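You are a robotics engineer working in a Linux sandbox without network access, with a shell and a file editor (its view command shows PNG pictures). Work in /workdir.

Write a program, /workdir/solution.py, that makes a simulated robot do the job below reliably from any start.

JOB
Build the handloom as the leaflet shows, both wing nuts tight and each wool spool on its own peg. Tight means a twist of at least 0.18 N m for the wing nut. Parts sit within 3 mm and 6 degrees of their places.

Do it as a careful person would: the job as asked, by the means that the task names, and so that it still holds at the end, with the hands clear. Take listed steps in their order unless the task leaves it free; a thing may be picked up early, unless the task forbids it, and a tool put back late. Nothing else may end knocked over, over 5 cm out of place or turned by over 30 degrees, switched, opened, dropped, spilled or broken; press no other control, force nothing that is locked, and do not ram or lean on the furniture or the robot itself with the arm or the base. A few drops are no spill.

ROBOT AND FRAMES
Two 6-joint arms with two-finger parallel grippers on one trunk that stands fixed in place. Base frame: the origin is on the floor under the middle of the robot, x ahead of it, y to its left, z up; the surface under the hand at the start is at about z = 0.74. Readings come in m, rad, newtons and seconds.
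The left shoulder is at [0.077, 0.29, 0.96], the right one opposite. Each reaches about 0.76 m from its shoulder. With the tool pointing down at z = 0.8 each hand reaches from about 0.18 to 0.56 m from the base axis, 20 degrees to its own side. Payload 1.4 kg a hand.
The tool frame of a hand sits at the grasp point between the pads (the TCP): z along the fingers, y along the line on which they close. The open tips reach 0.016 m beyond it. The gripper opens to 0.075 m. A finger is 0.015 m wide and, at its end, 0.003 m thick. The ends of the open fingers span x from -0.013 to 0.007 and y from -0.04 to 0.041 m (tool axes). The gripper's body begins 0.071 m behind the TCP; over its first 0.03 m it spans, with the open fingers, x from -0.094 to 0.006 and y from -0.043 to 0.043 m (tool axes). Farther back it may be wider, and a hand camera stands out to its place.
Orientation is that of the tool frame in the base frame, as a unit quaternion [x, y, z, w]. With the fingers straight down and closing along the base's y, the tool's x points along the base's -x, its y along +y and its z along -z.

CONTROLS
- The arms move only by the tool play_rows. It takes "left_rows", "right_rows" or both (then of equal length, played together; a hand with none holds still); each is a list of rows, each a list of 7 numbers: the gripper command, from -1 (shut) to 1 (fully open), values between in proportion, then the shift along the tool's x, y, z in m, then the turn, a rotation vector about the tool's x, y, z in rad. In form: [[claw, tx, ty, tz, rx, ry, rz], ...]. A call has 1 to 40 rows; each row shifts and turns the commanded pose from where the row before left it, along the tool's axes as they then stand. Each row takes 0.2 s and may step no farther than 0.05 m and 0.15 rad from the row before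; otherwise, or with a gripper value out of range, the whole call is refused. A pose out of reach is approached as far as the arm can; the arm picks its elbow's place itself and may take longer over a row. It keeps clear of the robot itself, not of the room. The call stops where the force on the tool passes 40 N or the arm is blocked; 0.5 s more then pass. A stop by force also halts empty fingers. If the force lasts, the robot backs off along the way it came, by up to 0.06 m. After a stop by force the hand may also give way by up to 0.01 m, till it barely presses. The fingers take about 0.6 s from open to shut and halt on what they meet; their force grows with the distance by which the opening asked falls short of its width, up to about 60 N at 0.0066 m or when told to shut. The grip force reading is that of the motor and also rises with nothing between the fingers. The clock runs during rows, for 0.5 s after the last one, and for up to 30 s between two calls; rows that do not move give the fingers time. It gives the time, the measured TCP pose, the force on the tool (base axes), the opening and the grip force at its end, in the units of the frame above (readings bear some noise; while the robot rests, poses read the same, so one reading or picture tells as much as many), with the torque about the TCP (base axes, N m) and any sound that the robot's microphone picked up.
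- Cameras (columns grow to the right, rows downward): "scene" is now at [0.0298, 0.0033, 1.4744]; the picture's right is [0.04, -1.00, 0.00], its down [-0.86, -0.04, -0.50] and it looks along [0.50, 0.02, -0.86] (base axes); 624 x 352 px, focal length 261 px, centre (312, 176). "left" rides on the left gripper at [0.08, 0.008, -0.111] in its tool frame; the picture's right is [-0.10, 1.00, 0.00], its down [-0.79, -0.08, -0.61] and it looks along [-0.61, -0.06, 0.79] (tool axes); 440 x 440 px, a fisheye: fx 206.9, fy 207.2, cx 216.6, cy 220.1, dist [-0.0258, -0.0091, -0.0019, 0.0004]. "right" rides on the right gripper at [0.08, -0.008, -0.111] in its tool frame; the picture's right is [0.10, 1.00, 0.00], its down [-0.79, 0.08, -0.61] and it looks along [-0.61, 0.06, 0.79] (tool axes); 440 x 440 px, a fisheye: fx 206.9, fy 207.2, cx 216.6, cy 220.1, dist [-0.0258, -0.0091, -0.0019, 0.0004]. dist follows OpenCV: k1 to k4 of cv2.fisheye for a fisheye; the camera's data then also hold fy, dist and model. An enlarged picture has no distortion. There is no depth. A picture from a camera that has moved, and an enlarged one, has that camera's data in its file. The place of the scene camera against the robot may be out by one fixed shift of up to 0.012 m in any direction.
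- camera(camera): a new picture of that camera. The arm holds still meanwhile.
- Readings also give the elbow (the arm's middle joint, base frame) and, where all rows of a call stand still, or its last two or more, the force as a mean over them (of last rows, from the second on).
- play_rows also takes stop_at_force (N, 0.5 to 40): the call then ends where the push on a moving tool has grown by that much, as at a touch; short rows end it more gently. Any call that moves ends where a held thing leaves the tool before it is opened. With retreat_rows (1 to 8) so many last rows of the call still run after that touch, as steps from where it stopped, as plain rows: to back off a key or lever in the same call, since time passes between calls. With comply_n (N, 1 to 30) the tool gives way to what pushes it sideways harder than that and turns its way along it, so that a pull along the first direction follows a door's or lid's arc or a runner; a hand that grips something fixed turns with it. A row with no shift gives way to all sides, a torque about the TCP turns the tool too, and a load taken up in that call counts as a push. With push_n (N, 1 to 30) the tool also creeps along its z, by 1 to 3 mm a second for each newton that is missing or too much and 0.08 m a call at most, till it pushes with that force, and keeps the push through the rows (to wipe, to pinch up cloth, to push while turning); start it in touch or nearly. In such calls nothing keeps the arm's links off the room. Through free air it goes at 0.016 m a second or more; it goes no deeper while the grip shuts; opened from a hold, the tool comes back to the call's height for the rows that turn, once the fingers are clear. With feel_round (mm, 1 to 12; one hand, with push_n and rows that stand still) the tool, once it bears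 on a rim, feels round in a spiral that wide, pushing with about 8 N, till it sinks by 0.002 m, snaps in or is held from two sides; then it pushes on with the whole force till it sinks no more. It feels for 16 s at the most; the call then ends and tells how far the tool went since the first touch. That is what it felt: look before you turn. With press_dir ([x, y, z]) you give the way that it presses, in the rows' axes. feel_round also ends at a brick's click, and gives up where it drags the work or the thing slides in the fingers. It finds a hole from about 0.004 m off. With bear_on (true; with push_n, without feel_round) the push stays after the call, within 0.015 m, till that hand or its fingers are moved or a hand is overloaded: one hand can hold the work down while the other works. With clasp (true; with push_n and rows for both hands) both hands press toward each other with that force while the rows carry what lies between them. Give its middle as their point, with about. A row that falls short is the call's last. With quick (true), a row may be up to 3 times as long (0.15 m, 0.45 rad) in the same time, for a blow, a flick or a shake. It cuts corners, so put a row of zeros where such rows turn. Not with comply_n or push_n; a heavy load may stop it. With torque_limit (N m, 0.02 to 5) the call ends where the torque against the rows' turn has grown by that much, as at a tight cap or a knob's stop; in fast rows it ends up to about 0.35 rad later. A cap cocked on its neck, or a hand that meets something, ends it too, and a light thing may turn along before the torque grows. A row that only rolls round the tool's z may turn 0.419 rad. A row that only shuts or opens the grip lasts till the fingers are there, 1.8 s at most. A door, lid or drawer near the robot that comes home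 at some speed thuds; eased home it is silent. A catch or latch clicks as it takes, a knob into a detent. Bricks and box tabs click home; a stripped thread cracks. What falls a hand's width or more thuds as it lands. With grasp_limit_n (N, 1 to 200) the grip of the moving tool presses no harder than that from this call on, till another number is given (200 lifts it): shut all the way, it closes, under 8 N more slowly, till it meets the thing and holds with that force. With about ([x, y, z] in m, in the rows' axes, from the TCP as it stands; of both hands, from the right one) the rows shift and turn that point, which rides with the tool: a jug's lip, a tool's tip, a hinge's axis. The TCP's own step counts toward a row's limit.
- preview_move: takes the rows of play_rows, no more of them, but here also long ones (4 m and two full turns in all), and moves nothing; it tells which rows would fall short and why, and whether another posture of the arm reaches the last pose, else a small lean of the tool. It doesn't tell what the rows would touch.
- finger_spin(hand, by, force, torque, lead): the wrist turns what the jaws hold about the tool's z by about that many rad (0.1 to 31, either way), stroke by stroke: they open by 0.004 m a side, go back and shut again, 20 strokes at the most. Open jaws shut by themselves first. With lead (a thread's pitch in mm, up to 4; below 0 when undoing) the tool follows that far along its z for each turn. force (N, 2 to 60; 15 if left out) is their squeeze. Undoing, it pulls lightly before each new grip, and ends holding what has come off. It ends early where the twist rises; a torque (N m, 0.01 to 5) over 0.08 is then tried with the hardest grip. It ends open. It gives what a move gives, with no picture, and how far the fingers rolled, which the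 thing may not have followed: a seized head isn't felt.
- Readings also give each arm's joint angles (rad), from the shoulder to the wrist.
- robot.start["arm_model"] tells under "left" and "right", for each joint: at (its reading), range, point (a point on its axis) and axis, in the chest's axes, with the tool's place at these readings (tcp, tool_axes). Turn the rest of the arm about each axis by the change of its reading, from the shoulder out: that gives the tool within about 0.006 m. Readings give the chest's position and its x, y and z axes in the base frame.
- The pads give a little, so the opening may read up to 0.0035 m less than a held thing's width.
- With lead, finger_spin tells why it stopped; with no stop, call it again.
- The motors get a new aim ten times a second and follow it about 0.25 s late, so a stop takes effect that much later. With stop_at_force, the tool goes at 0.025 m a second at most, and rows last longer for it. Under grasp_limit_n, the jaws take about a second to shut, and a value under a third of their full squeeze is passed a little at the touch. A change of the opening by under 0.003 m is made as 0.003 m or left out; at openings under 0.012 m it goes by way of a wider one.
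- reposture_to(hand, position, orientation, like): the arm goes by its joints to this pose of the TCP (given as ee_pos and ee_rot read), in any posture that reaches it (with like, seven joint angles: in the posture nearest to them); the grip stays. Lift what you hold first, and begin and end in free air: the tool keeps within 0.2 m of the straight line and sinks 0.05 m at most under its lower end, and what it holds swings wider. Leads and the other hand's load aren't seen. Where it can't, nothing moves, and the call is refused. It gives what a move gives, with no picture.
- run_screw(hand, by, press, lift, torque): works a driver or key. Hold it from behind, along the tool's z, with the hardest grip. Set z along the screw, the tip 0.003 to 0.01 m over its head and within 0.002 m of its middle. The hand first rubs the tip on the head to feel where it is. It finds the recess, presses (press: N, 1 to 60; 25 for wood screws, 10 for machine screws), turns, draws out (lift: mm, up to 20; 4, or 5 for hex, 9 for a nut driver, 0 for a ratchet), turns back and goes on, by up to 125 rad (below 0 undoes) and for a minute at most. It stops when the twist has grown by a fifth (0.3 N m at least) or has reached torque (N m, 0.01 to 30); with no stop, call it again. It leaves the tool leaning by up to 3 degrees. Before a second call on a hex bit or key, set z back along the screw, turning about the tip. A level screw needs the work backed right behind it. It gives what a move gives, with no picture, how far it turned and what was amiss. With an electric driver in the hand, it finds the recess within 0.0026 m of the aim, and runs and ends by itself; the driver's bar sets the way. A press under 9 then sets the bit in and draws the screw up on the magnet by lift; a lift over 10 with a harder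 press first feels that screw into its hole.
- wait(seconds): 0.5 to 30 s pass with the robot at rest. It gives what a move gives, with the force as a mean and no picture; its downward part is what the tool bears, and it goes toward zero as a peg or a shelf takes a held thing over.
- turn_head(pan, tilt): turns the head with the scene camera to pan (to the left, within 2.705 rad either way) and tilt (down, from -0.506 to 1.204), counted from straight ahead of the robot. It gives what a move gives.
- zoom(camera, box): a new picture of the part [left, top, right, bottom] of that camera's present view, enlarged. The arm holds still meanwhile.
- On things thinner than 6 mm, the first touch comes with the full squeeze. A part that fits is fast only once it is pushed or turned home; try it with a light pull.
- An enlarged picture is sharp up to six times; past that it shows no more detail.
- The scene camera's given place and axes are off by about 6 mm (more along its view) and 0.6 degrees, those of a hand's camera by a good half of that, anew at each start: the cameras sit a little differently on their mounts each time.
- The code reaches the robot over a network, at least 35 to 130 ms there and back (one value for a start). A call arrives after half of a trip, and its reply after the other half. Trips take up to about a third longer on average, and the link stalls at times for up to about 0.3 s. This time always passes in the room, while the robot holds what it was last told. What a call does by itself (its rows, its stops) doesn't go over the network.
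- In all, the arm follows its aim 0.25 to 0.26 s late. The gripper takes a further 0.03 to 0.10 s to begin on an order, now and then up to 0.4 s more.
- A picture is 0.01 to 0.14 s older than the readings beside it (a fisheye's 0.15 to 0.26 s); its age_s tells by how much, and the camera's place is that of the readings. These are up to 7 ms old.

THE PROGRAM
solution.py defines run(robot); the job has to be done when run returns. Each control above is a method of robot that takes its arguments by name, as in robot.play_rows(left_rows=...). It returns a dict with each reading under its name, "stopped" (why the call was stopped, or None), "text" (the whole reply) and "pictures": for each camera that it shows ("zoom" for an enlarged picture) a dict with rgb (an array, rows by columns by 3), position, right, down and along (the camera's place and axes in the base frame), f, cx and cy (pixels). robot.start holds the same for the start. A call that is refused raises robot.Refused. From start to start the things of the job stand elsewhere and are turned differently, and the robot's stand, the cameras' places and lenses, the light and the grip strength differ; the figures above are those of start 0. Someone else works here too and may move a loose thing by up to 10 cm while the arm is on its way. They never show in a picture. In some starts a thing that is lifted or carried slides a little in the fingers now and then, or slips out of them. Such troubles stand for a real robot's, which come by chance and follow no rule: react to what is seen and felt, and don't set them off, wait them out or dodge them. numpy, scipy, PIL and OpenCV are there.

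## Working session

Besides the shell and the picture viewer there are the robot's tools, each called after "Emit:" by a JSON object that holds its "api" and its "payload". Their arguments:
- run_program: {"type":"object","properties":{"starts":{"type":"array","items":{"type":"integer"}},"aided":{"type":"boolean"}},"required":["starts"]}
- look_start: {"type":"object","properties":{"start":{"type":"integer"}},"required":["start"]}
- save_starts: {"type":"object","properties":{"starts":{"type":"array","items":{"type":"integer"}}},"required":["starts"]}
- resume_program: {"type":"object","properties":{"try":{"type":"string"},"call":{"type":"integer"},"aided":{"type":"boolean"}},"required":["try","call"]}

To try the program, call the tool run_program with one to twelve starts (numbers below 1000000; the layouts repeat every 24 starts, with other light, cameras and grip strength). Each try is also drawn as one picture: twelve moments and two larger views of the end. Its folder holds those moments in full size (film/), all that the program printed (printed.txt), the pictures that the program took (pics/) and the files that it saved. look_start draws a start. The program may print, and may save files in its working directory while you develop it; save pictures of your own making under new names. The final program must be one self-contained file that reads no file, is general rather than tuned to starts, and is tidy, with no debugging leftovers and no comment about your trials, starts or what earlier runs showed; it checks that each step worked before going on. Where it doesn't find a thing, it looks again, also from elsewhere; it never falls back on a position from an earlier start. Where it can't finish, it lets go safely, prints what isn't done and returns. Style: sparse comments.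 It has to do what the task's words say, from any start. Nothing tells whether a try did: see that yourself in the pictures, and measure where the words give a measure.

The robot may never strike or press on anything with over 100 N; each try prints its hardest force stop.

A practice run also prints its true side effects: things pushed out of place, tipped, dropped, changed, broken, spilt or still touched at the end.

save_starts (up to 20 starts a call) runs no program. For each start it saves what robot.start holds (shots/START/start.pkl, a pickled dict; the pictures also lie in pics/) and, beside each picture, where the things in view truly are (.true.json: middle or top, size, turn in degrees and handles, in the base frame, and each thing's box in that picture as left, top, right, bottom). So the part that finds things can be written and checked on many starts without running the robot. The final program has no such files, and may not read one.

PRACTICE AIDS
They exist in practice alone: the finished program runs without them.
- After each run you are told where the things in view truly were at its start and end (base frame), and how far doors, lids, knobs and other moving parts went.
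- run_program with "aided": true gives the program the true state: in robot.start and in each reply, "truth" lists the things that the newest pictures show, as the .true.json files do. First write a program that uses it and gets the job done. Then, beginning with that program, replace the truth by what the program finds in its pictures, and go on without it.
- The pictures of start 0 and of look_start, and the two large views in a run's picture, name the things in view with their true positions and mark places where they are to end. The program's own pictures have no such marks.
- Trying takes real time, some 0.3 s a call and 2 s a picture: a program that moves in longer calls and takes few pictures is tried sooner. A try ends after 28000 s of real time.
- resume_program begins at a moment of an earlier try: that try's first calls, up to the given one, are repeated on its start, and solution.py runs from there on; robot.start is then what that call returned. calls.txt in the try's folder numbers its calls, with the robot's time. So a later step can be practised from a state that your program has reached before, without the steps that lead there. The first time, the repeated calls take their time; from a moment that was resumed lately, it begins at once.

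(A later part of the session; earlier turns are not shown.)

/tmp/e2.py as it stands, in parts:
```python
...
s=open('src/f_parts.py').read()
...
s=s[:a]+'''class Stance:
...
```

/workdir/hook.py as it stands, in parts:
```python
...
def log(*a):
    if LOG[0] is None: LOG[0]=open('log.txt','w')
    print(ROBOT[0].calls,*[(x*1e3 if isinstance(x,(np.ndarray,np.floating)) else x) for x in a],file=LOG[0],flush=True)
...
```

```bash
cd /workdir && cat src/i_job.py
```

```text
# ---------------------------------------------------------------- taking and setting parts

NUDGES = np.array([(0, 0, 0), (0, 0, 0), (1, 0, 0), (-1, 0, 0), (0, 1, 0), (0, -1, 0)]) * MM
LIFT, DETOUR = 0.04, 6.0


class Handler(Cell):
    def costs(self, arm, part, grasps, places, height):
        return rate(arm, grasps, places, height, self.obstacles(part))

    def fitting(self, arm, part, grasps, slot):
        """Costs and ways out, by seat and grasp, of fitting a part; a pinch on a thin edge is too weak for that."""
        cost, way = self.costs(arm, part, grasps.squared(), self.base.T @ slot.seats, slot.top)
        return np.where(grasps.width < THIN, np.inf, cost), way

    def rests(self, part, lay):
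        """Poses on the tray or beside it, well clear of everything, where a part can be set down for a new grasp."""
        spots = patch([0, 0, 0], 0.12, 0.48, 0.04)
        spots[:, 2] = (FLOOR - TABLE) * (abs(spots[:, 1]) < 0.37)
        spots, others = apply(self.tray.T, spots), [n for n in self.marks + self.parts if n is not part]
        room = np.min([n.shape.distance(apply(inv(n.T), spots + 0.007 * EZ)) for n in others], 0)
        sides = [], []
        for spot in spots[np.argsort(np.hypot(*(spots - self.base.p)[:, :2].T) - 4 * np.minimum(room, 0.08))]:
            found = sides[int(spot[1] > self.base.p[1])]
            if len(found) < 100:
                places = pose(spot) @ yaws(12) @ lay.T
                found += list(places[clearances([(part.shape, places, 0)], others, 0.02).min((1, 2)) > 0.008])
        return np.reshape(sides[0] + sides[1], (-1, 4, 4))

    def handiest(self, arm, grasps, cost, T):
        """The few cheapest grasps that keep the hand off the table when the part lies on it in the pose T."""
        tools = pose((0.5, 0, TABLE)) @ T @ grasps.T
        rows = np.flatnonzero(np.isfinite(cost) & (tools[:, 2, 2] < -0.2) & (abs(tools[:, 2, 1]) < 0.75))
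        if len(rows):
            rows = rows[clearances(arm.hand_pieces(tools[rows], grasps.gap[rows]), [self.table], 0.002).min((1, 2)) > 1.2 * MM]
        return rows[np.argsort(cost[rows])[:8]]

    def onward(self, part, slot, lay):
        """The places where a part can be laid so, and the cost of taking it on from each to its slot."""
        places, grasps = self.rests(part, lay), part.kind.grasps if lay.upright else part.kind.rescue
        total = np.full(len(places), np.inf)
        for arm in self.arms if len(places) else ():
            put = self.fitting(arm, part, grasps, slot)[0].min(0) + grasps.cost
            best = self.handiest(arm, grasps, put, lay.T @ lay.fall)
            if len(best):
                total = np.minimum(total, (self.costs(arm, part, grasps.only(best), places @ lay.fall, LIFT)[0] + put[best]).min(1))
        return places, np.minimum(total, 4 * DETOUR)

    def plan(self, slot, parts):
        """The best way to take one of some parts, in a grasp that can fit it or else set it down; None if there is none."""
        kind, plans, takes, onward = slot.kind, [(np.inf, None)], [], {}

        def best():
            return min(plans, key=lambda plan: plan[0])

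        def add(put, arm, part, grasps, take, way):
            turn, i = np.unravel_index((take + put).argmin(), take.shape)
            plans.append((take[turn, i] + put[i], (arm, part, kind.same[turn], grasps.only(i), way[turn, i])))

        for grasps, part, arm in itertools.product(kind.families + [kind.rescue], parts, self.arms):
            if grasps and part.fallen() == (grasps is kind.rescue) and (grasps is kind.grasps or best()[0] > grasps.cost.min() + 2):
                take, way = self.costs(arm, part, grasps, part.T @ kind.same, LIFT)
                take = take + grasps.cost + self.rng.uniform(0, min(slot.setbacks, 3), take.shape)
                rows = np.flatnonzero(np.isfinite(take.min(0)))
                if len(rows):
                    takes.append((arm, part, grasps.only(rows), take[:, rows], way[:, rows]))
                    add(self.fitting(arm, part, grasps.only(rows), slot)[0].min(0), *takes[-1])
        for lay in kind.lays:
            for arm, part, grasps, take, way in takes:
                rows = self.handiest(arm, grasps.squared(), take.min(0), lay.T)
                if len(rows) and best()[0] > take[:, rows].min() + DETOUR:
                    places, then = onward[part, lay] = onward.get((part, lay)) or self.onward(part, slot, lay)
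                    if len(places):
                        put = self.costs(arm, part, grasps.only(rows).squared(), places, LIFT)[0] + then[:, None]
                        add(put.min(0) + DETOUR - 2, arm, part, grasps.only(rows), take[:, rows], way[:, rows])
            if best()[1]:
                break
        self.cost = best()[0]
        return best()[1]

    def slot_for(self, part):
        return next(slot for slot in self.slots if slot.suits(part) and not slot.part)

    def clear_way(self, slot, parts):
        """A plan to take up the thing that keeps the hands from some parts."""
        near = sorted(self.loose(), key=lambda other: min(norm(other.p - part.p) for part in parts))
        for other in [other for other in near if other not in parts][:4]:
            self.parts.remove(other)
            freed = self.plan(slot, parts)
            self.parts.append(other)
            if freed:
                return self.plan(self.slot_for(other), [other])

    def fetch(self, slot):
        """Take up a part for a slot; one that is on its way into it is not drawn out again."""
        parts = list(filter(slot.suits, self.parts))
        offsets = [self.offset(part, self.nearest_seat(part, slot), slot.keys) for part in parts]
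        begun = [part for part, (side, above) in zip(parts, offsets) if side < 0.012 and -0.012 < above < slot.gates[-1, 0] - 2.5 * MM]
        plan = self.plan(slot, begun or parts) or self.clear_way(slot, begun or parts)
        if not plan:
            raise Setback("no way to bring the %s" % slot.name)
        arm, part, turn, grasp, way = plan
        part.T = part.T @ turn
        self.note("plan", slot.name, arm.side, "%.1f" % self.cost, part.name, part.p, apply(grasp.T, PAD), grasp.T[:3, 2],
                  "skew %.0f" % (norm(between(grasp.T, grasp.square)[3:]) / DEG), way)
        self.take(arm, part, grasp, way)
        if part in begun:
            arm.bound = slot
        else:
            arm.glide(raised(arm.tool.T, LIFT), 0.004)
            self.look(arm, [part.corners()])

    def steer(self, arm, where, back, keys, close, look):
        """Approach and look till the key points, which ride with the tool, are where they would be with it at where()."""
        for allowance in np.array([0, 0, 0, 1, 2, 3, 3]) * MM:
            arm.approach(where(), back)
            look()
            miss = apply(where(), keys()) - apply(arm.tool.T, keys())
            self.note("  steer", miss[np.linalg.norm(miss, axis=1).argmax()])
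            if np.linalg.norm(miss * [1, 1, 0.35], axis=1).max() < close + allowance:
                return
        raise Setback("the %s hand does not come to its place" % arm.side)

    def take(self, arm, part, grasp, way):
        def at(distance):
            return backed(part.T @ grasp.T, way, distance)

        def look():
            self.look(arm, [apply(at(0), box(-20, 20, -30, 30, 0, 20) * MM)], part)
            if self.stale:
                raise Setback("something has been moved")

        self.travel(arm, at(BACK_OFF), grasp.gap)
        look()
        back = (at(0.014) - at(0))[:3, 3]
        self.steer(arm, lambda: at(0.022), back, lambda: [PAD], 2.5 * MM, look)
        self.steer(arm, lambda: at(0), back, lambda: [PAD], 1.3 * MM, look)
        arm.jaws(0, rows=3, grasp_limit_n=25 if part.kind.name == "spool" or grasp.width < THIN else 200)
        self.note("gap", arm.gap, grasp.width)
        if not max(0.75 * grasp.width - 2 * MM, EMPTY) < arm.gap < 1.1 * grasp.width + 4 * MM:
            raise Setback("the %s is not in the fingers" % part.name)
        part.ride(arm.tool)
        slid = pose(-PAD) @ part.local @ grasp.T @ pose(PAD)
        part.local = pose(slid[:3, 3] * [1, 0, 1] + PAD, rot(rotvec(slid[:3, :3]) * EY)) @ pose(-PAD) @ inv(grasp.square)
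        arm.held, arm.anchor, part.points = part, part.local, 100

    def lower(self, arm, seat, slot=None):
        """Bring the held part straight down to a pose in the base's frame, lining it up afresh at each of a slot's gates."""
        part, keys = arm.held, slot.keys if slot else arm.held.shape.middle[None]

        def at(height, nudge=NUDGES[0]):
            return pose(nudge + height * EZ) @ self.base.T @ seat @ inv(part.local)

        def look():
            spots = apply(part.T, keys)
            spots = spots if np.ptp(spots, axis=0).max() > 0.1 else spots.mean(0)[None]
            self.look(arm, [p + box(-15, 15, -15, 15, -15, 20) * MM for p in spots])
            if slot and part.doubted:
                raise Setback("the %s has shifted in the fingers" % part.name)
            return self.offset(part, seat, keys)[1]

        if not arm.bound:
            self.travel(arm, at(slot.top if slot else 0.03))
        above = look()
        for height, close in slot.gates if slot and not arm.bound else ():
            for nudge in NUDGES * min(part.refusals, 2):
                self.steer(arm, lambda: at(height + 0.004, nudge), 0.014 * EZ, lambda: apply(part.local, keys), close, look)
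                arm.glide(at(max(height - 0.007, -0.003), nudge), 0.002)
                above = look()
                self.note("gate", height, above)
                if above < max(height - 2.5 * MM, 1.5 * MM):
                    break
            else:
                raise Setback("the %s does not go on" % part.name)
        arm.bound, stalls = slot, 0
        sliding, extra = slot and part.kind.name == "rod", 0.0
        while stalls < 3 and above > (3.5 if sliding else 1.2) * MM:
            if stalls and above > 6 * MM:
                arm.glide(at(above + 3 * MM), 0.003)
            arm.glide(at(above - 0.03 if above > 0.04 else -0.003 - 0.005 * stalls), 0.003)
            before, above = above, look()
            self.note("down", above)
            stalls += above > before - 0.012 or above < 0.01
            if before - 0.7 * MM < above < 4 * MM:
                break
        for turn in range(4 if sliding else 0):
            miss = (seat - inv(self.base.T) @ part.T)[1, 3]
            self.note("slide", miss)
            if abs(miss) < 0.8 * MM:
                break
            extra += 0.6 * np.clip(miss, -3 * MM, 3 * MM) * (turn > 0)
            arm.glide(at(1.5 * MM, extra * self.base.T[:3, 1]), 0.003)
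            look()

    def let_go(self, arm):
        """Open the fingers; a part that was going into a slot counts as fitted till it is checked."""
        part, slot, arm.held, arm.bound = arm.held, arm.bound, None, None
        part.ride(None)
        part.doubted = bool(slot)
        if slot:
            self.seat(part, slot)
        arm.unclamp(arm.gap + SPARE + 2 * MM)

    def in_hand(self, arm):
        return Grasps(arm.held.shape, inv(arm.held.local)[None], np.array([arm.gap]), np.zeros(1))

    def set_down(self, arm):
        """Leave the held part on the tray, as nearly upright as this grasp allows, to be taken in a better one."""
        part, grasp = arm.held, self.in_hand(arm)
        for lay in part.kind.lays:
            if len(self.handiest(arm, grasp, grasp.cost, lay.T)):
                places, onward = self.onward(part, self.slot_for(part), lay)
                cost, way = self.costs(arm, part, grasp, places, LIFT) if len(places) else (np.full((1, 1), np.inf), None)
                if np.isfinite(cost.min()):
                    break
        else:
            raise Setback("no place to set the %s down" % part.name)
        best = (cost[:, 0] + onward).argmin()
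        self.note("set down", places[best, :3, 3], "tip %.0f cost %.1f %.1f" % (tilt_of(lay.T) / DEG, cost[best, 0], onward[best]))
        self.lower(arm, inv(self.base.T) @ places[best])
        self.let_go(arm)
        part.T, part.refusals = moved(places[best], between(places[best], part.T) * [1, 1, 0, 0, 0, 1]) @ lay.fall, 0
        arm.glide(backed(arm.tool.T, way[best, 0], BACK_OFF), 0.006)
        self.look(arm, [part.corners()], part)

    def deliver(self, arm, slot):
        """Fit the held part, or set it down if this grasp does not serve."""
        part = arm.held
        cost, way = (x[:, 0] for x in self.fitting(arm, part, self.in_hand(arm), slot))
        turns = np.cumprod([np.roll(cost, k) < 3 for k in range(1, 9)], 0).sum(0) * (slot.kind.name == "nut")
        best = (cost - 0.3 * turns).argmin()
        self.note("deliver", "%.1f" % cost[best], turns[best])
        if not arm.bound and (cost[best] > 2 * DETOUR or part.refusals > 2):
            return self.set_down(arm)
        part.refusals += 1
        if arm.bound:
            turns[best] = 0
        seat = self.nearest_seat(part, slot) if arm.bound else slot.seats[best]
        self.lower(arm, pose(slot.lead / (1 + slot.setbacks / 2)) @ seat, slot)
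        if turns[best]:
            self.swing(arm, part, arm.tool.T, np.arange(1, 3 * turns[best] + 1) * 5 * DEG, 3 * MM)
        self.let_go(arm)
        arm.glide(backed(arm.tool.T, way[best], BACK_OFF), 0.006)
        if part.kind.name != "rod":  # which this hand sees end on
            self.inspect(arm, part)

    def swing(self, arm, nut, start, angles, press):
        """Turn the tool clockwise about a nut's axis, through angles from a pose."""
        arm.follow(arm.postures(raised(turned(EZ, -angles, nut.p) @ start, -press)))

    def inspect(self, arm, part, wary=False):
        """Check that a fitted part is in its seat; one that is not counts as loose again, or as lost."""
        seat, slot, part.doubted = part.local, part.slot, False
        try:
            self.look(arm, [part.corners()], part, spread(1, 1, 1.5, 3), wary)
        except Missing:
            self.lose(part)
            raise
        off, z = between(seat, part.local), part.local[2, 3]
        if part.kind.name == "nut":
            off[2] = z - np.clip(z, NUT_SEAT, slot.seats[0, 2, 3])
        self.note("inspect", off[:3], (off[3:] / DEG).round(1).tolist(), "%.2f %d" % (part.match, part.points))
        if norm(off[:3] / slot.slack) > 1 or norm(off[3:5]) > 5.5 * DEG:
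            part.ride(None)
            part.slot = slot.part = None
            raise Setback("the %s is not in its seat" % slot.name)
        part.local = pose(np.r_[seat[:2, 3], z], yaw=yaw_of(part.local)) if part.kind.name == "nut" else seat

    def verify(self, slot):
        """Have a hand's camera tell whether a slot holds its part."""
        part = slot.part
        if part is None:
            part = Part(slot.kind, self.base.T @ slot.seats[0])
            part.name, part.colour = (slot.name, WOOL[slot.name.split()[0]]) if slot.kind.name == "spool" else (part.name, None)
        for arm in self.arms[::1 if part.middle()[1] > 0 else -1]:
            for T in self.lookouts(arm, part.middle(), 0.22, part)[:1]:
                self.travel(arm, T)
                if slot.part is None:
                    self.parts.append(part)
                    self.seat(part, slot)
                return self.inspect(arm, part)
        raise Setback("no camera can be brought to the %s" % slot.name)
```

```bash
cd /workdir && cat src/j_job.py hook.py x/full.py x/inj2.py
```

```text
# ---------------------------------------------------------------- the wing nuts, and the job as a whole

NUT_GRIPS = np.array([grip((0, 0, 12), 0, lean) for lean in (10, 20, 30, 40, 50, 60)])
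NUT_GAP, NOTCH = 0.056, 5 * DEG
SNUG, FIRM, TIGHT = 0.13, 0.22, 0.33  # N m, with room for the error of the reading


class Job(Handler):
    def wrench(self, nut):
        """By arm, heading and lean: what a notch of a stroke on the nut is worth there, and the way in."""
        grips = Grasps(nut.shape, NUT_GRIPS, np.full(len(NUT_GRIPS), NUT_GAP - SPARE), None)
        cost, way = np.swapaxes([self.costs(arm, nut, grips, pose(nut.p) @ yaws(72), MM) for arm in self.arms], 0, 1)
        if not np.isfinite(cost.min()):
            raise Setback("no hand can turn the nut")
        return 1 - (cost - np.sort(cost.min((0, 2)))[8]).clip(-0.3, None) / 1.2, way

    def next_stroke(self, nut, worth, last, snug):
        """Arm, lean, first heading and notches of the best stroke; a snug nut is gripped by its wing tips."""
        strokes = []
        for quarter in (1, 3) if snug else range(4):
            heading = yaw_of(nut.T) + quarter * np.pi / 2
            gain = np.cumsum(worth[:, (round(heading / NOTCH) - np.arange(38)) % 72], 1)[:, 2:]
            if snug:
                gain = np.minimum(gain, 8) + 0.01 * gain
            if last:
                gain[last[0], :, last[1]] += 5 - 4 * snug
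            side, notches, lean = np.unravel_index(gain.argmax(), gain.shape)
            strokes.append((gain.max(), side, lean, heading, notches + 2))
        if np.isfinite(max(strokes)[0]):
            return max(strokes)[1:]
        if not snug:
            raise Setback("no hand can turn the nut")
        return self.next_stroke(nut, worth, last, False)

    def surround(self, arm, nut, grasp, way, swing, wary):
        """Bring the open fingers round a nut on its stud: by a swing about it if one is given, else from outside."""
        def at(distance):
            return backed(pose(nut.p) @ grasp, way, distance)

        def look(wary=False):
            self.look(arm, [nut.corners()], nut, spread(0.3, 0.7, 0.1, 4), wary)
            axis = apply(self.base.T, nut.slot.seats[0, :3, 3])
            nut.T = pose(np.r_[axis[:2], nut.p[2]], yaw=yaw_of(nut.T))

        if swing is None:
            self.travel(arm, at(BACK_OFF), NUT_GAP)
        else:
            arm.arrive(arm.postures(turned(EZ, np.linspace(-swing, 0, int(abs(swing) / 0.1) + 2), nut.p) @ at(0)))
        look(wary)
        miss = between(at(0) @ pose(PAD), arm.tool.T @ pose(PAD))
        self.note("  round", miss[:3], "%.0f" % (miss[5] / DEG))
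        if norm(miss[:3]) > 2.5 * MM:
            back = (at(0.014) - at(0))[:3, 3]
            if swing is None:
                self.steer(arm, lambda: at(0.022), back, lambda: [PAD], 2.5 * MM, look)
            self.steer(arm, lambda: at(0), back, lambda: [PAD], 2 * MM, look)

    def stroke(self, arm, nut, notches, idle, snug):
        """Grip the nut and turn it, in short steps near the beam; gives the greatest twist, and whether the nut stalled."""
        arm.jaws(0, rows=3, grasp_limit_n=200)
        if arm.gap < 10 * MM:
            raise Setback("the nut is not in the fingers")
        to_go, start, gap = (nut.local[2, 3] - NUT_SEAT) / PITCH, arm.tool.T, arm.gap
        done, twists, stalled = 0, [0.0], False
        while done < notches and not stalled:
            more = min(notches - done, notches if to_go > 2 else 1 if snug else 2)
            # Bearing down starts the thread, and at the end keeps the loom from turning along.
            self.swing(arm, nut, start, (done + np.arange(1, more + 1)) * NOTCH, 6 * MM if snug else 3 * MM * (to_go > 5.5))
            done += more
            twists.append(arm.twist - np.median(idle))
            if len(idle) < 12 and to_go > 2 and twists[-1] < TIGHT:
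                idle.append(arm.twist)
            snug = snug or twists[-1] > SNUG
            stalled = twists[-1] > TIGHT or min(twists[-4:]) > SNUG or 0.03 < arm.gap < gap - 0.5 * MM
        turn = between(start, arm.tool.T)[5]
        nut.T = raised(turned(EZ, turn, nut.p) @ nut.T, turn / (2 * np.pi) * PITCH)
        self.note("stroke", arm.side, "n %d turn %.0f to go %.1f gap %.1f %.1f idle %.2f" % (
            notches, turn / DEG, to_go, gap * 1e3, arm.gap * 1e3, np.median(idle)), np.round(twists[1:], 2).tolist())
        arm.unclamp(NUT_GAP)
        return max(twists), stalled

    def screw(self, nut):
        """Turn a nut down its stud, stroke by stroke, till it is tight."""
        worth, ways = self.wrench(nut)
        arm = last = None
        idle, snug, tight, stalls = ([0.08], [0.08]), False, False, []
        for _ in range(90):
            side, lean, heading, notches = self.next_stroke(nut, worth, last, snug)
            swing = None
            if last == (side, lean):
                now = yaw_of(arm.tool.T @ inv(NUT_GRIPS[lean]))
                swing = (heading - now + 0.5) % (2 * np.pi) - 0.5
                if worth[side, np.rint(np.linspace(now, now + swing, 72) / NOTCH).astype(int)[2:] % 72, lean].min() < -3:
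                    swing = None
            arm, last = self.arms[side], (side, lean)
            way = ways[side, round(heading / NOTCH) % 72, lean]
            self.surround(arm, nut, pose(yaw=heading) @ NUT_GRIPS[lean], way, swing, snug)
            across = abs(wrap(heading - yaw_of(nut.T), np.pi))
            self.note("  heading %.0f lean %d across %.0f" % (heading / DEG, lean, across / DEG))
            if 15 * DEG < across < 82 * DEG:
                continue
            twist, stalled = self.stroke(arm, nut, notches, idle[side], snug)
            to_go = (nut.local[2, 3] - NUT_SEAT) / PITCH
            snug = snug or (to_go < 1.6 and twist > SNUG)
            stalls = stalls + [twist] if stalled else []
            tight = twist > TIGHT or sum(t > FIRM for t in stalls) > 1
            if len(stalls) > 3 or (tight and to_go < 0.8):
                break
        self.withdraw(arm)
        self.inspect(arm, nut, True)
        nut.tight = tight and nut.local[2, 3] < NUT_SEAT + 2 * MM
        if not nut.tight:
            raise Setback("the nut does not come tight")
        for slot in self.slots:
            if slot.kind.name == "rod" and slot.part and all(s.kind is not nut.kind for s in self.undone()):
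                slot.lead, slot.slack[1], slot.part.doubted = 0 * EY, 1.7 * MM, True

    def recover(self):
        """After a setback: see what the hands still hold, draw them out and go over the table again."""
        for arm in self.arms:
            if arm.held:
                arm.jaws(0)
            if arm.held and arm.gap < EMPTY:
                self.lose(arm.held)
                arm.held = arm.bound = None
            if arm.bound:
                self.let_go(arm)
            elif not arm.held and arm.claw == -1 and arm.gap > EMPTY:
                arm.unclamp(arm.gap + SPARE)
        self.survey()

    def work_on(self, slot):
        """Take the next step towards filling a slot."""
        def at_hand():
            return any(map(slot.suits, self.parts))

        holder = next((arm for arm in self.arms if arm.held), None)
        if holder and slot.suits(holder.held) and not slot.part:
            self.deliver(holder, slot)
        elif holder:
            self.set_down(holder)
        elif slot.part and slot.part.doubted:
            self.verify(slot)
        elif slot.part:
            self.screw(slot.part)
        elif at_hand():
            self.fetch(slot)
        else:
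            self.survey()
            if not at_hand() and slot.setbacks % 2:
                self.verify(slot)
            if not at_hand() and not slot.part:
                self.scout(at_hand)
                if not at_hand():
                    raise Setback("the %s is not to be found" % slot.name)

    def prepare(self):
        for arm in self.arms:
            arm.go_home()
        self.robot.turn_head(pan=0.0, tilt=1.04)

    def undone(self):
        return [slot for slot in self.slots if not slot.done()]

    def build(self):
        """Work through the leaflet's steps, and go over the finished loom once more."""
        for _ in range(200):
            slots = self.undone() or self.slots[-1:]
            slot = min(slots, key=lambda s: s.setbacks // 4) if slots[0].kind.name == "spool" else slots[0]
            untried = [arm for arm in self.arms if not arm.toured]
            try:
                self.note("step", slot.name)
                if self.stale or slot.done():
                    self.recover()
                    if not self.undone():
                        return
                elif untried:
                    self.tour(untried[-1])
                else:
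                    self.work_on(slot)
            except (Setback, self.robot.Refused) as why:
                self.note("SETBACK", slot.name, why)
                self.stale, slot.setbacks = True, slot.setbacks + 1
                if slot.setbacks > 11:
                    print("giving up:", why)
                    return

    def stand_down(self):
        """Leave nothing in the hands, and draw them clear."""
        for arm in self.arms:
            for step in (self.let_go if arm.bound else self.set_down,) * bool(arm.held) + (self.park,):
                try:
                    step(arm)
                except (Setback, self.robot.Refused) as why:
                    print("while standing down:", why)


def run(robot):
    job = Job(robot)
    job.prepare()
    job.build()
    if job.undone():
        job.stand_down()
        print("not done:", ", ".join(slot.name for slot in job.undone()))
    else:
        print("the loom is built")

# ======================= development hooks (never in the final file)
import pickle, time, traceback, os, sys
from PIL import Image
np.set_printoptions(precision=2,suppress=True,linewidth=200)
LOG=[None];OFF=np.zeros(3)
def log(*a):
    if LOG[0] is None: LOG[0]=open('log.txt','w')
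    print(ROBOT[0].calls,*[(x*1e3 if isinstance(x,(np.ndarray,np.floating)) else x) for x in a],file=LOG[0],flush=True)
ROBOT=[None]
class Proxy:
    def __init__(s,r,calls=0): s.r=r;s.start=r.start;s.Refused=r.Refused;s.calls=calls;s.truth=r.start.get('truth');s.last=None
    def __getattr__(s,k):
        if k.startswith('__'): raise AttributeError(k)
        def f(**kw):
            out=getattr(s.r,k)(**kw);s.calls+=1
            if out.get('truth'):
                s.truth=tr=out['truth']
                P=[t['centre'] for t in tr if 'post' in t['name']];R=[t['centre'] for t in tr if 'rod' in t['name']]
                if len(P)==2 and R and abs(R[0][2]-0.87)<0.006:
                    u=np.subtract(*sorted(P,key=lambda p:-p[1]));r=round(float((R[0]-np.mean(P,0))@u/norm(u))*1e3,1)
                    if r!=s.__dict__.get('rod'): s.rod=r;log('RODTRUE',r)
            if k not in('camera','zoom'): s.last=out
            if out.get('stopped'): log('STOPPED',k,out['stopped'])
            s.text=out['text']
            for line in out['text'].split('\n'):
                if any(w in line for w in('short','reach','could')): log('TEXT',line)
                if any(w in line for w in('sound','heard','thud','click','crack')): log('SOUND',line)
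            return out
        return f
def draw(view,nodes,blockers=(),scale=1.5,spacing=3):
    im=cv2.resize(view.rgb.astype(np.uint8),None,fx=scale,fy=scale,interpolation=cv2.INTER_CUBIC)
    for node,P,T,w in outline(view,nodes,blockers,spacing):
        uv=(view.project(apply(node.T,P))+0.5)*scale-0.5
        for (u,v),k in zip(uv,w): cv2.circle(im,(int(round(u*16)),int(round(v*16))),11,(0,255,0) if k==1 else (255,0,255),-1,cv2.LINE_AA,4)
    return im
def flat(o,memo):
    if isinstance(o,Proxy): return ('robot',)
    if isinstance(o,Shape):
        for k,v in SHAPES.items():
            if v is o: return ('shape',k)
    if isinstance(o,Kind): return ('kind',o.name)
    if isinstance(o,(Node,Cell,Chain,Slot,Shape,View)):
        if id(o) not in memo:
            memo[id(o)]=None;memo[id(o)]=(type(o).__name__,{k:flat(v,memo) for k,v in o.__dict__.items() if k not in('reply','rgb')})
        return ('obj',id(o))
    if isinstance(o,(list,tuple)): return ('list',[flat(x,memo) for x in o])
    if isinstance(o,dict): return ('dict',[(flat(k,memo),flat(v,memo)) for k,v in o.items()])
    return ('val',o)
def unflat(root,memo):
    made={i:object.__new__(globals()[c]) for i,(c,_) in memo.items()}
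    def u(x):
        t=x[0]
        return ROBOT[0] if t=='robot' else SHAPES[x[1]] if t=='shape' else KINDS[x[1]] if t=='kind' else made[x[1]] if t=='obj' else [u(y) for y in x[1]] if t=='list' else {u(a):u(b) for a,b in x[1]} if t=='dict' else x[1]
    for i,(c,d) in memo.items(): made[i].__dict__.update({k:u(v) for k,v in d.items()})
    return u(root)
def checkpoint(job,tag=''):
    memo={};root=flat(job,memo);pickle.dump((root,memo,ROBOT[0].calls),open('ck%d.pkl'%ROBOT[0].calls,'wb'));log('CHECKPOINT',tag)
def restore(path):
    root,memo,calls=pickle.load(open(path,'rb'));ROBOT[0].calls=calls;return unflat(root,memo)
def kind_of(n): return ([k for k in ('post','lower beam','top beam','bracket','rod','spool','nut') if k in n]+[None])[0]
def truth_pose(t):
    k=kind_of(t['name']);x,y,z=t['centre'];a=(t['yaw']+90)*DEG
    T=pose((x,y,z if k=='rod' else t['foot_top_z'][0]),yaw=a-(np.pi/2 if k=='nut' else 0))
    return T@pose((0.017,0,0)) if k=='bracket' else T
def truth_world(job,things):
    rod=[t for t in things if 'rod' in t['name']][0];b=np.array(rod['centre'])-[0.075,-0.3195,0.015]
    job.tray.T=pose(b+[0.075,0,-0.006]);job.base.T=pose(b);job.leaflet.T=pose(b+[0.273,0,-0.006]);job.parts=[]
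    for t in things:
        if kind_of(t['name']):
            p=Part(KINDS[kind_of(t['name'])],truth_pose(t));job.parts.append(p)
            if p.name=='spool': p.name=t['name'].replace(' wool','');p.colour=np.array(WOOL[p.name.split()[0]])
def truth_of(part):
    c=apply(part.T,part.shape.middle)-OFF;ts=[t for t in (ROBOT[0].truth or []) if kind_of(t['name'])==part.kind.name]
    if not ts: return 'no truth'
    t=min(ts,key=lambda t:norm(c-t['centre']));return 'est-true %s tilt %.1f/%s'%(((c-t['centre'])*1e3).round(1),tilt_of(part.T)/DEG,t['tilt'])
SAVE=dict(pics=True,raw=False)
_look=Cell.look
def dd(A,B):
    e=between(A,B);return str(np.r_[e[:3]*1e3,e[3:]/DEG].round(1))
def look(self,arm,foci=(),target=None,*a,**kw):
    t0=time.time();T0=arm.tool.T;got=[];old=arm.pictures;t1=target and target.T;h0=arm.held and arm.held.local;b0=self.base.T
    def pics(*f):
        v=old(*f);got.extend(v)
        if SAVE['raw']:
            del arm.pictures
            os.makedirs('raw',exist_ok=True);memo={};root=flat((self,arm,[{k:(x.astype(np.uint8) if k=='rgb' else x) for k,x in w.__dict__.items() if k!='maps'} for w in got],target),memo)
            pickle.dump((root,memo),open('raw/%04d.pkl'%ROBOT[0].calls,'wb'))
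        return v
    arm.pictures=pics
    oldw=self.watch;self.watch=lambda p:(got.append(Cell.watch(self,p)),got[-1])[1]
    try: return _look(self,arm,foci,target,*a,**kw)
    finally:
        self.__dict__.pop('watch',None)
        arm.__dict__.pop('pictures',None)
        if got:
            n=ROBOT[0].calls
            log('look',arm.side[0],'agree %.2f'%agreement(self.marks+self.parts),'tool',dd(T0,arm.tool.T),'base',(self.base.p-b0[:3,3])[:2],('%s %d/%.2f d%s'%(target.name,target.points,target.match,dd(t1,target.T))+truth_of(target)) if target else '',('held %d/%.2f d%s '%(arm.held.points,arm.held.match,dd(h0,arm.held.local))+truth_of(arm.held)) if arm.held else '',['%s %.2f'%(p.name,p.match) for p in self.parts+self.marks if p.points>25 and p.match<0.5] or '','%.1fs'%(time.time()-t0))
            if SAVE['pics']:
                os.makedirs('o',exist_ok=True)
                Image.fromarray(np.hstack([cv2.copyMakeBorder(i,0,660-i.shape[0],0,0,0) for i in [draw(v,self.marks+self.parts+arm.tips,self.blockers()) for v in got[-4:]]])).save('o/%04d.jpg'%n,quality=80)
Cell.look=look
_survey=Cell.survey
def survey(self):
    v=_survey(self);os.makedirs('o',exist_ok=True)
    Image.fromarray(draw(v,self.marks+self.parts,self.marks+self.parts,scale=1)).save('o/%04d_s.jpg'%ROBOT[0].calls,quality=85)
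    pickle.dump((v.rgb.astype(np.uint8),v.f,v.c,v.eye.T,ROBOT[0].truth),open('o/%04d_s.pkl'%ROBOT[0].calls,'wb'))
    ts=[t for t in ROBOT[0].truth or [] if 'base' in t['name']]
    if ts: OFF[:2]=(apply(self.base.T,self.base.shape.middle)-ts[0]['centre'])[:2];log('offset',OFF)
    return v
Cell.survey=survey
Scene.note=lambda self,*a:log(*a)
_work=Job.work_on
def work_on(self,slot):
    checkpoint(self,slot.name+' t=%.0f real=%.0f'%(ROBOT[0].last['time_s'] if ROBOT[0].last else 0,time.time()-T00));return _work(self,slot)
Job.work_on=work_on
T00=time.time()
_follow=Arm.follow
def follow(self,path,**kw):
    try: return _follow(self,path,**kw)
    finally:
        r=ROBOT[0].last
        log('  move',self.side[0],len(path),'miss',dd(self.tool_at(path[-1]),self.tool.T),'F',r.get(self.side+'_mean force',r[self.side+'_force']),'gap %.1f'%(self.gap*1e3))
Arm.follow=follow
def begin(robot,ck=None):
    ROBOT[0]=Proxy(robot)
    if ck: return restore(ck)
    job=Job(ROBOT[0]);job.prepare();return job
def guarded(f):
    def run(robot):
        try: f(robot)
        except Exception as e:
            log(traceback.format_exc());print('EXC',repr(e))
    return run
_wo=Job.work_on
def work_on2(self,slot):
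    if time.time()-T00>LIMIT_S[0]: raise RuntimeError('real time is up')
    return _wo(self,slot)
Job.work_on=work_on2;LIMIT_S=[5300]
@guarded
def run(robot):
    job=begin(robot)
    try: job.build()
    finally: print([s.name for s in job.slots if not s.done()],sum(s.setbacks for s in job.slots),ROBOT[0].calls)
GROUPS=[['left post','right post','lower beam','right bracket','left bracket','heddle rod','left wing nut','right wing nut','left wing nut','left bracket','right wing nut']]
DROP=[None];WHICH=[None]
_play=Proxy.__getattr__
def getter(s,k):
    f=_play(s,k)
    if k!='play_rows': return f
    def g(**kw):
        key=[x for x in kw if x.endswith('_rows')][0]
        if DROP[0] and len(kw[key])>DROP[0]+3:
            rows=[list(r) for r in kw[key][:DROP[0]+1]];rows[-1][0]=1.0;DROP[0]=None
            out=f(**{key:rows});out['stopped']='injected slip';log('INJECT',len(rows));return out
        return f(**kw)
    return g
Proxy.__getattr__=getter
_deliver=Handler.deliver
def deliver(self,arm,slot):
    if slot.name in WHICH[0]:
        WHICH[0].remove(slot.name);DROP[0]=int(RNG[0].integers(4,13))
    try: return _deliver(self,arm,slot)
    finally: DROP[0]=None
Handler.deliver=deliver;RNG=[None];LIMIT_S[0]=8000
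@guarded
def run(robot):
    RNG[0]=np.random.default_rng(int(abs(robot.start['left_ee_pos'][0])*1e5))
    WHICH[0]=[str(RNG[0].choice(g)) for g in GROUPS]
    job=begin(robot);log('inject',WHICH[0])
    try: job.build()
    finally: print([s.name for s in job.slots if not s.done()],sum(s.setbacks for s in job.slots),ROBOT[0].calls)
```

```bash
cd /workdir && cat /tmp/creep.py | head -40; ./py /tmp/creep.py 038 | cut -c1-260 | head -60; cat /tmp/ed.py; cat dev.py | head -60
```

```text
import re,glob,sys,numpy as np
for d in sorted(glob.glob('/workdir/runs/%s_start*'%sys.argv[1])):
    out=[];rs=[];r=0;lean=0;F=[]
    for l in open(d+'/log.txt'):
        w=l.split()
        if len(w)<2: continue
        if w[1]=='RODTRUE': r=float(w[2])
        rs.append(r)
        if w[1]=='heading': lean=w[4];rs=[r];F=[];hd=w[2]
        if w[1]=='move':
            m=re.search(r'F \[(.*?)\]',l);F.append([float(x) for x in m.group(1).split(',')])
        if w[1]=='stroke': out.append((w[2][0]+lean,float(w[9]),np.mean(rs),np.mean(F,0),hd))
        if w[1]=='plan' and w[2]=='right' and w[3]=='wing': break
    if out: print(d[-2:],''.join(sorted({o[0] for o in out})),' '.join('%.1f:%.1f'%(o[1],o[2]) for o in out[::2]+out[-1:]),'| F',np.mean([o[3] for o in out],0).round(1),np.median([float(o[4]) for o in out]))
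24 l3 5.8:-1.8 5.3:-0.6 4.8:-0.2 4.3:0.5 3.8:-0.4 3.3:0.8 2.8:0.8 2.3:1.0 1.8:1.0 1.4:1.8 0.8:2.4 0.3:3.4 0.0:3.6 | F [-5.7 -0.1  0.2] 171.5
25 r4 5.0:-2.0 5.2:-2.3 4.5:-2.0 4.0:-2.0 3.5:-2.0 2.9:-2.0 2.4:-2.0 2.0:-1.0 1.5:-1.0 1.0:-1.0 0.4:-1.0 -0.2:-1.0 -0.1:-0.3 | F [-2.6 -6.1 -1.6] 66.5
26 l5r4 5.7:-2.1 5.2:-2.4 4.7:-2.4 4.2:-1.6 3.7:-1.1 3.1:-1.2 2.7:-2.2 2.2:-1.5 1.7:-1.3 1.2:-1.1 0.7:-1.0 0.5:-1.0 0.4:0.1 | F [-2.2 -6.7  0. ] 72.5
29 l5r4 5.7:-0.5 5.2:-0.5 4.6:-0.5 4.1:-0.5 3.5:-0.5 3.0:-0.5 2.6:-0.5 2.1:-0.2 1.7:0.4 1.2:1.9 0.6:3.3 0.1:4.4 -0.1:4.5 | F [-5.2 -1.5  0.1] 181.5
30 r4 5.8:-2.0 4.9:-2.1 4.5:-2.0 4.0:-2.0 3.4:-2.2 3.1:-1.0 2.5:-1.0 1.7:-1.1 1.4:-1.1 1.0:-1.1 0.6:-0.6 0.0:-0.2 0.1:-0.5 0.1:-0.5 | F [-2.  -5.   0.1] 58.0
33 r4 6.1:0.0 5.2:-0.2 4.4:0.0 4.0:0.0 3.7:0.0 2.9:0.0 2.4:-0.0 1.9:0.9 1.4:1.2 0.9:1.6 0.3:1.6 0.0:1.5 -0.1:1.8 | F [-2.3 -5.8  0.2] 70.5
34 r4 5.7:-2.0 5.0:-2.2 4.5:-1.4 3.8:-1.2 3.2:-1.2 3.0:-1.0 2.3:-1.8 1.8:-1.6 1.2:-2.4 0.7:-2.4 0.2:-2.4 -0.5:-2.7 0.0:-2.2 | F [-1.2 -6.8  0.1] 81.0
39 r4 5.4:-1.0 4.7:-1.0 4.3:-1.2 3.7:-1.2 3.1:-1.4 2.8:-1.2 2.3:-0.8 1.9:-0.3 1.3:-0.6 0.8:-0.2 0.2:-1.0 -0.2:-0.4 -0.1:1.1 -0.1:1.1 | F [-2.  -6.7  0.2] 62.0
42 l5r4 5.6:-1.9 4.9:-1.0 4.3:-1.0 3.8:-1.0 3.2:-1.0 2.7:-1.0 2.0:-1.0 1.6:-1.0 1.2:-1.0 0.6:-0.8 0.2:-0.9 0.8:-0.4 0.8:-0.4 | F [-1.5 -5.2  0.1] 63.0
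43 r4 5.5:0.0 4.7:0.3 4.3:0.0 3.8:0.2 3.2:0.0 2.4:0.0 1.9:-0.1 1.6:0.9 1.1:0.9 0.7:1.0 -0.0:0.9 -0.1:1.2 -0.1:1.2 | F [-3.2 -6.8  0.2] 77.0
46 r4 5.9:-1.0 5.1:-0.2 4.5:-0.8 4.0:0.0 3.4:0.0 2.9:0.0 2.4:-0.2 1.8:-0.1 1.4:-0.1 1.0:0.5 0.4:0.8 -0.2:0.8 -0.3:1.4 | F [-1.5 -6.4  0.1] 69.5
def sub(path,a,b):
    path='/workdir/src/'+path if '/' not in path else path
    s=open(path).read(); assert s.count(a)==1,(path,s.count(a),a); open(path,'w').write(s.replace(a,b))
import glob, json, pickle, sys, time
for _f in sorted(glob.glob('/workdir/src/*.py')):
    exec(compile(open(_f).read(),_f,'exec'))
from PIL import Image
np.set_printoptions(precision=2,suppress=True,linewidth=170)
def load(path):
    j=json.load(open(path[:-4]+'.json')); j={k:(np.array(v) if isinstance(v,list) else v) for k,v in j.items()}
    j['rgb']=np.array(Image.open(path).convert('RGB')); return j
def draw(view,nodes,blockers=(),scale=2,spacing=3):
    im=cv2.resize(view.rgb.astype(np.uint8),None,fx=scale,fy=scale,interpolation=cv2.INTER_CUBIC)
    for node,P,T,w in outline(view,nodes,blockers,spacing):
        uv=(view.project(apply(node.T,P))+0.5)*scale-0.5
        for (u,v),k in zip(uv,w): cv2.circle(im,(int(round(u*16)),int(round(v*16))),14,(0,255,0) if k==1 else (255,0,255),-1,cv2.LINE_AA,4)
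    return im
def save(name,ims,cols=2):
    h=max(i.shape[0] for i in ims);w=max(i.shape[1] for i in ims);rows=(len(ims)+cols-1)//cols
    M=np.zeros((h*rows,w*cols,3),np.uint8)
    for k,i in enumerate(ims): M[(k//cols)*h:(k//cols)*h+i.shape[0],(k%cols)*w:(k%cols)*w+i.shape[1]]=i
    Image.fromarray(M).save('/workdir/v/'+name+'.png')
_d,_s=draw,save
_h=open('/workdir/hook.py').read();exec(compile(_h[:_h.index("SAVE=dict")],'hook','exec'));draw2=draw;draw,save=_d,_s
def raw(path):
    root,memo=pickle.load(open(path,'rb'))
    job,arm,vs,target=unflat(root,memo);views=[]
    for d in vs:
        v=object.__new__(View);v.__dict__.update(d);v.rgb=v.rgb.astype(np.float32);v.maps={};views.append(v)
    for a in job.arms:
        for n,(s,_,_) in zip(a.body,[(FINGERS[x][k],0,0) for k in (0,1) for x in (1,-1)]): n.shape=s
    return job,arm,views,target
class _R: calls=0
def ck(path):
    ROBOT[0]=_R();return restore(path)

def shot_things(s):
    th={}
    for c in ['scene','left','right']:
        for t in json.load(open(f'/workdir/shots/{s}/pics/000_{c}.true.json'))['things']: th[(t['name'],tuple(t['centre']))]=t
    return list(th.values())
def shot_job(s):
    r=_R();r.start=pickle.load(open(f'/workdir/shots/{s}/start.pkl','rb'));job=Job(r);truth_world(job,shot_things(s))
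    for a in job.arms: a.update(a.joints(a.home)[0]);a.parked=True
    return job
Scene.note=lambda s,*a:print(*[x*1e3 if isinstance(x,(np.ndarray,np.floating)) else x for x in a])
```

```bash
cd /workdir && cat /tmp/p2.py; cat /tmp/p.py; cat L
```

```text
# dry planning of fallen parts
exec(open('/tmp/p.py').read().split("def dry")[0])
ONLY=1
for s in sys.argv[1:]:
    job=ck(f'/workdir/runs/036_start{s}/new.pkl');notes=[];job.note=lambda *a:notes.append(a);mock(job)
    for a in job.arms:
        a.shell=hand(a.out)
        for n,(sh,_,_) in zip(a.body,a.pieces(a.q,a.gap)): n.shape=sh
    for slot in job.slots:
        ps=[p for p in job.parts if slot.suits(p)];odd=[p for p in ps if (p.fallen() and not ONLY) or (p.name=='rod' and p.p[2]<.758)]
        if not ps: continue
        if odd:
            part=odd[0];hide=[p for p in ps if p is not part];t1=time.time();txt='%s %s tilt %.0f at %s: '%(s,slot.name,tilt_of(part.T)/DEG,((part.middle()-job.base.p)*1e3).round())
            for p in hide: p.name='x'
            try:
                for k in range(6):
                    if slot.part: break
                    job.work_on(slot);job.work_on(slot)
            except Setback as e:
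                notes.append(('FAIL',str(e)))
                for a in job.arms:
                    if a.held: a.held.ride(None);a.held=None
                    a.bound=None;a.update(a.joints(a.home)[0]);a.parked=True
            for p in hide: p.name=p.kind.name
            print(txt,' '.join((n[2][0]+n[3]+('('+n[4]+')' if n[4] not in slot.name else '')) if n[0]=='plan' else 'down:'+n[2] if n[0]=='set down' else str(n) if n[0]=='FAIL' else '' for n in notes),'ok' if slot.part else 'NOT','%.0fs'%(time.time()-t1),flush=True);notes.clear()
            ps=[part]
        if not slot.part: ps[0].T=job.base.T@slot.seats[0];job.seat(ps[0],slot)
        slot.part.tight=True;slot.part.doubted=False
# dry planning of the whole job: no robot
from dev import *
V=len(sys.argv)<3
def mock(job):
    travel=job.travel
    def follow(a,p):
        if len(p)>3 and sys._getframe(2).f_code.co_name in('travel','withdraw'):
            d=clearance(a,np.array([a.q]+list(p)),job.obstacles(a.held))
            if d.min()<min(d[0],d[-1],0.012)-0.002 or (sys._getframe(2).f_code.co_name=='withdraw' and d[-1]<0.012): print('   tight',sys._getframe(2).f_code.co_name,job.undone()[0].name,(d*1e3).round().astype(int).tolist()[:40])
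        a.update(p[-1])
    def put(arm,T): arm.update(arm.postures(T[None])[0])
    for a in job.arms:
        a.go_home=lambda a=a:setattr(a,'parked',True)
        a.follow=lambda p,a=a:follow(a,p)
        def jaws(g,a=a,**k): a.gap=min(g,.075);a.update(a.q)
        a.jaws=a.unclamp=jaws
    def take(arm,part,grasp,way):
        travel(arm,backed(part.T@grasp.T,way,BACK_OFF),grasp.gap);put(arm,part.T@grasp.T);arm.jaws(grasp.width-.0005)
        part.ride(arm.tool);part.local=inv(grasp.square);arm.held=part
    def lower(arm,seat,slot=None):
        T=job.base.T@seat@inv(arm.held.local)
        if not arm.bound: travel(arm,raised(T,slot.top if slot else .03))
        put(arm,T);arm.bound=slot
    job.take,job.lower=take,lower;job.look=lambda *a,**k:None
    job.inspect=lambda arm,part:setattr(part,'doubted',False)
def dry(s):
    job=shot_job(s);out=[];t0=time.time()
    notes=[];job.note=lambda *a:(notes.append(a),V and Scene.note(job,*a))
    mock(job)
    def do(slot,label):
        txt=label+':';t1=time.time()
        try:
            for k in range(5):
                if slot.part: break
                job.work_on(slot) if any(map(slot.suits,job.parts)) else (_ for _ in ()).throw(Setback('missing'))
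                job.work_on(slot)
            txt+='>'.join(n[2][0]+n[3]+('s'+n[8][5:] if float(n[8][5:])>1 else '')+('('+n[4]+')' if n[1]!=slot.name else '') for n in notes if n[0]=='plan')
            if not slot.part: txt+='LOOP'
            if slot.kind.name=='nut' and slot.part:
                nut=slot.part;w,_=job.wrench(nut);side,lean,h,n=job.next_stroke(nut,w,None,False);ok=np.isfinite(w)
                txt+='(t%d %s%d n%d any %d)'%([n for n in notes if n[0]=='deliver'][-1][2],'lr'[side],lean,n,ok.any((0,2)).sum()*5)
        except Setback as e:
            txt+='FAIL '+str(e)
            for a in job.arms:
                if a.held: a.held.ride(None);a.held=None
                a.bound=None;a.update(a.joints(a.home)[0]);a.parked=True
        if not slot.part:
            ps=[p for p in job.parts if slot.suits(p)]
            if ps: ps[0].T=job.base.T@slot.seats[0];job.seat(ps[0],slot)
        if slot.part: slot.part.tight=True
        notes.clear();out.append(txt+(' %.0fs'%(time.time()-t1) if time.time()-t1>15 else ''))
    for slot in job.slots:
        if slot.name=='red spool':
            rs=job.slots[5];rod=rs.part;rod.ride(None);rod.slot=rs.part=None;rod.T=pose((0,.003,0))@rod.T;do(rs,'ROD')
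        do(slot,''.join(w[:3] for w in slot.name.split()))
    print('==',s,(job.base.p[:2]*1e3).round(),'%.0f s'%(time.time()-t0),' '.join(o for o in out if V or 'FAIL' in o or 'LOOP' in o or o.endswith('s')),flush=True)
if __name__=='__main__':
    for s in map(int,sys.argv[1:]): dry(s)
#!/bin/bash
# L run start from to [width]: log lines between calls
awk -v a=$3 -v b=$4 '$1>=a && $1<=b' /workdir/runs/$1_start$2/log.txt | grep -vE "CHECKP|   check| step " | sed -E 's/ +/ /g; s/\[ /[/g; s/ \]/]/g; s/ [0-9.]+s$//; s/(-?)0\.([] ])/0\2/g' | cut -c1-${5:-230}
```

```bash
cd /workdir && cat > /tmp/creep2.py <<'E'
import re,glob,sys,numpy as np
for run in sys.argv[1:]:
  for d in sorted(glob.glob('/workdir/runs/%s_start*'%run)):
    out=[];r=None;on=False
    for l in open(d+'/log.txt'):
        w=l.split()
        if len(w)<2: continue
        if w[1]=='RODTRUE': r=float(w[2])
        if w[1]=='plan' and w[2]=='right' and w[3]=='wing': on=True
        if on and w[1]=='stroke' and r is not None: out.append((w[2][0],float(w[9]),r))
    if out: print(d[-11:],''.join(sorted({o[0] for o in out})),' '.join('%.1f:%.1f'%(o[1],o[2]) for o in out[::4]+out[-1:]),'end',r)
E
./py /tmp/creep2.py 037 038 | cut -c1-200; cat /tmp/rod.py | head -30
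```

```text
038_start24 r 5.6:4.2 4.2:4.2 3.4:4.2 2.3:3.7 1.3:4.0 0.4:4.2 -0.5:4.0 end -0.5
038_start25 lr 5.4:0.0 4.4:-1.0 3.5:0.0 2.5:-1.0 1.4:0.0 0.4:0.0 0.2:-0.0 end -0.1
038_start26 r 6.0:-0.4 4.5:0.6 3.5:0.7 2.4:0.6 1.5:0.6 0.5:0.8 -0.3:0.7 end 0.8
038_start30 r 5.5:-1.0 4.7:-1.0 3.8:-1.0 3.1:-0.8 2.0:-0.8 1.1:-1.8 0.0:-2.0 end -2.0
038_start34 r 6.4:-2.0 4.4:-2.0 3.6:-1.0 2.5:-2.0 1.5:-2.2 0.5:-2.2 0.0:-2.2 end 0.8
038_start39 r 5.5:2.0 4.6:1.7 3.5:2.0 2.6:2.0 1.4:0.5 0.3:-0.5 -0.5:-0.4 end -0.3
038_start42 r 6.0:1.0 5.1:1.5 4.0:1.0 3.1:-0.2 1.9:0.3 1.0:-0.2 0.3:0.3 end 0.3
038_start43 r 5.4:2.5 4.5:2.5 3.4:3.0 2.4:2.5 1.5:2.3 0.4:1.8 -0.0:2.3 -0.0:2.3 end 2.8
038_start46 r 5.9:1.0 4.5:1.0 3.4:1.0 2.6:1.0 1.3:1.0 0.3:1.0 -0.0:0.3 end 0.5
import sys,glob,pickle,numpy as np
R=sys.argv[1]
for d in sorted(glob.glob(f'/workdir/runs/{R}_start*')):
    out=[]
    for f in sorted(glob.glob(d+'/o/*_s.pkl')):
        tr=pickle.load(open(f,'rb'))[-1] or []
        posts=[t['centre'] for t in tr if 'post' in t['name']];rod=[t['centre'] for t in tr if 'rod' in t['name']]
        if len(posts)==2 and rod and rod[0][2]>0.8:
            out.append((f[-10:-6],((np.array(rod[0])-np.mean(posts,0))*1e3).round(1).tolist()))
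    print(d[-10:],out)
```

```bash
cd /workdir && cat > /tmp/st.py <<'E'
import re,glob,sys,numpy as np
n=0;hist={}
for run in sys.argv[1:]:
  for d in sorted(glob.glob('/workdir/runs/%s_start*'%run)):
    seq=[];step=''
    def flush():
        global seq
        z=[s[1][2] for s in seq];best=cur=0
        for v in z: cur=cur+1 if v<-3.5 else 0;best=max(best,cur)
        hist[best]=hist.get(best,0)+1
        if best>=2: print(d[-11:],seq[0][0],step,np.round(z,1).tolist())
        seq=[]
    for l in open(d+'/log.txt'):
        w=l.split()
        if len(w)<2: continue
        if w[1]=='steer': seq.append((w[0],[float(x) for x in l[l.index('[')+1:l.index(']')].split()]))
        elif w[1] in('gap','gate','SETBACK','stroke','step'):
            if seq: flush()
            if w[1]=='step': step=' '.join(w[2:])
print(hist)
E
./py /tmp/st.py 036 037 038 | cut -c1-200; ./L 038 33 0 99999 | grep -E "SETBACK|plan|STOPPED|set down|gap|INJ" | grep -v "move\|stroke" | tail -30
```

```text
037_start40 122 right post [-8.3, -3.6, 2.7, -1.1, 0.4, 1.5]
037_start40 537 left wing nut [8.3, 8.7, 6.4, -11.2, -4.1, -2.8]
038_start25 867 right wing nut [-2.0, -5.2, -5.9, -5.6, -5.6, -5.4]
038_start30 911 right wing nut [-7.0, -6.0, -2.0, 1.1, -1.7]
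038_start33 280 right bracket [-5.0, -3.8, -0.7]
038_start33 903 right wing nut [-0.7, 0.4, -5.1, -5.2, -5.1, -5.2, -5.0]
038_start43 142 lower beam [5.2, -7.8, 10.4, -4.7, -5.6, 2.2, 1.3, -2.2]
{0: 904, 1: 61, 2: 5, 5: 2}
414 plan top beam right 0.0 top beam [501.12 -51.63 753.67] [0 0 8.36] [0 642.79 -766.04] skew 0 0
434 gap 0.0335 34.0
479 plan left wing nut right 1.3 nut [426.49 -515.32 740.01] [0 0 13.5] [0 537.3 -843.39] skew 0 0
494 gap 0.0393 41.0
498 INJECT 10
498 SETBACK left wing nut the right arm fell short: injected slip
508 plan left wing nut right 8.4 nut [257.82 -255.41 739.99] [-16. 0 16.] [-342.02 0 -939.69] skew 0 0
522 gap 0.0032 3.6000000000000005
525 set down [409.12 -291.96 746.02] tip 0 cost 0.0 1.3
536 plan left wing nut right 2.0 nut [405.64 -292.15 746.02] [0 0 13.5] [0 422.62 -906.31] skew 0 0
550 gap 0.0393 41.0
833 plan right wing nut right 14.2 nut [469.07 -390.3 759.32] [0 3.9 11.75] [0 -866.03 500] skew 0 0
858 SETBACK right wing nut the right hand does not come to its place
868 plan right wing nut right 13.9 nut [468.85 -389.69 759.02] [0 2.6 12.5] [0 -866.03 500] skew 0 0
882 gap 0.0393 40.0
885 set down [373.77 -300.14 754.62] tip 90 cost 0.5 3.5
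896 plan right wing nut right 5.6 nut [371.39 -301.01 753.33] [0 2.82 15.03] [0 -939.69 -342.02] skew 0 0
922 STOPPED play_rows stopped in row 1 (right hand): the force on the tool passed its limit at 41 N (the readings are from after the stop); the commanded pose is now the measured one
922 gap 0.0385 40.0
925 SETBACK right wing nut no place to set the nut down
935 SETBACK right wing nut no place to set the nut down
943 SETBACK right wing nut no place to set the nut down
951 SETBACK right wing nut no place to set the nut down
959 SETBACK right wing nut no place to set the nut down
967 SETBACK right wing nut no place to set the nut down
975 SETBACK right wing nut no place to set the nut down
983 SETBACK right wing nut no place to set the nut down
991 SETBACK right wing nut no place to set the nut down
999 SETBACK right wing nut no place to set the nut down
1007 SETBACK right wing nut no place to set the nut down
```

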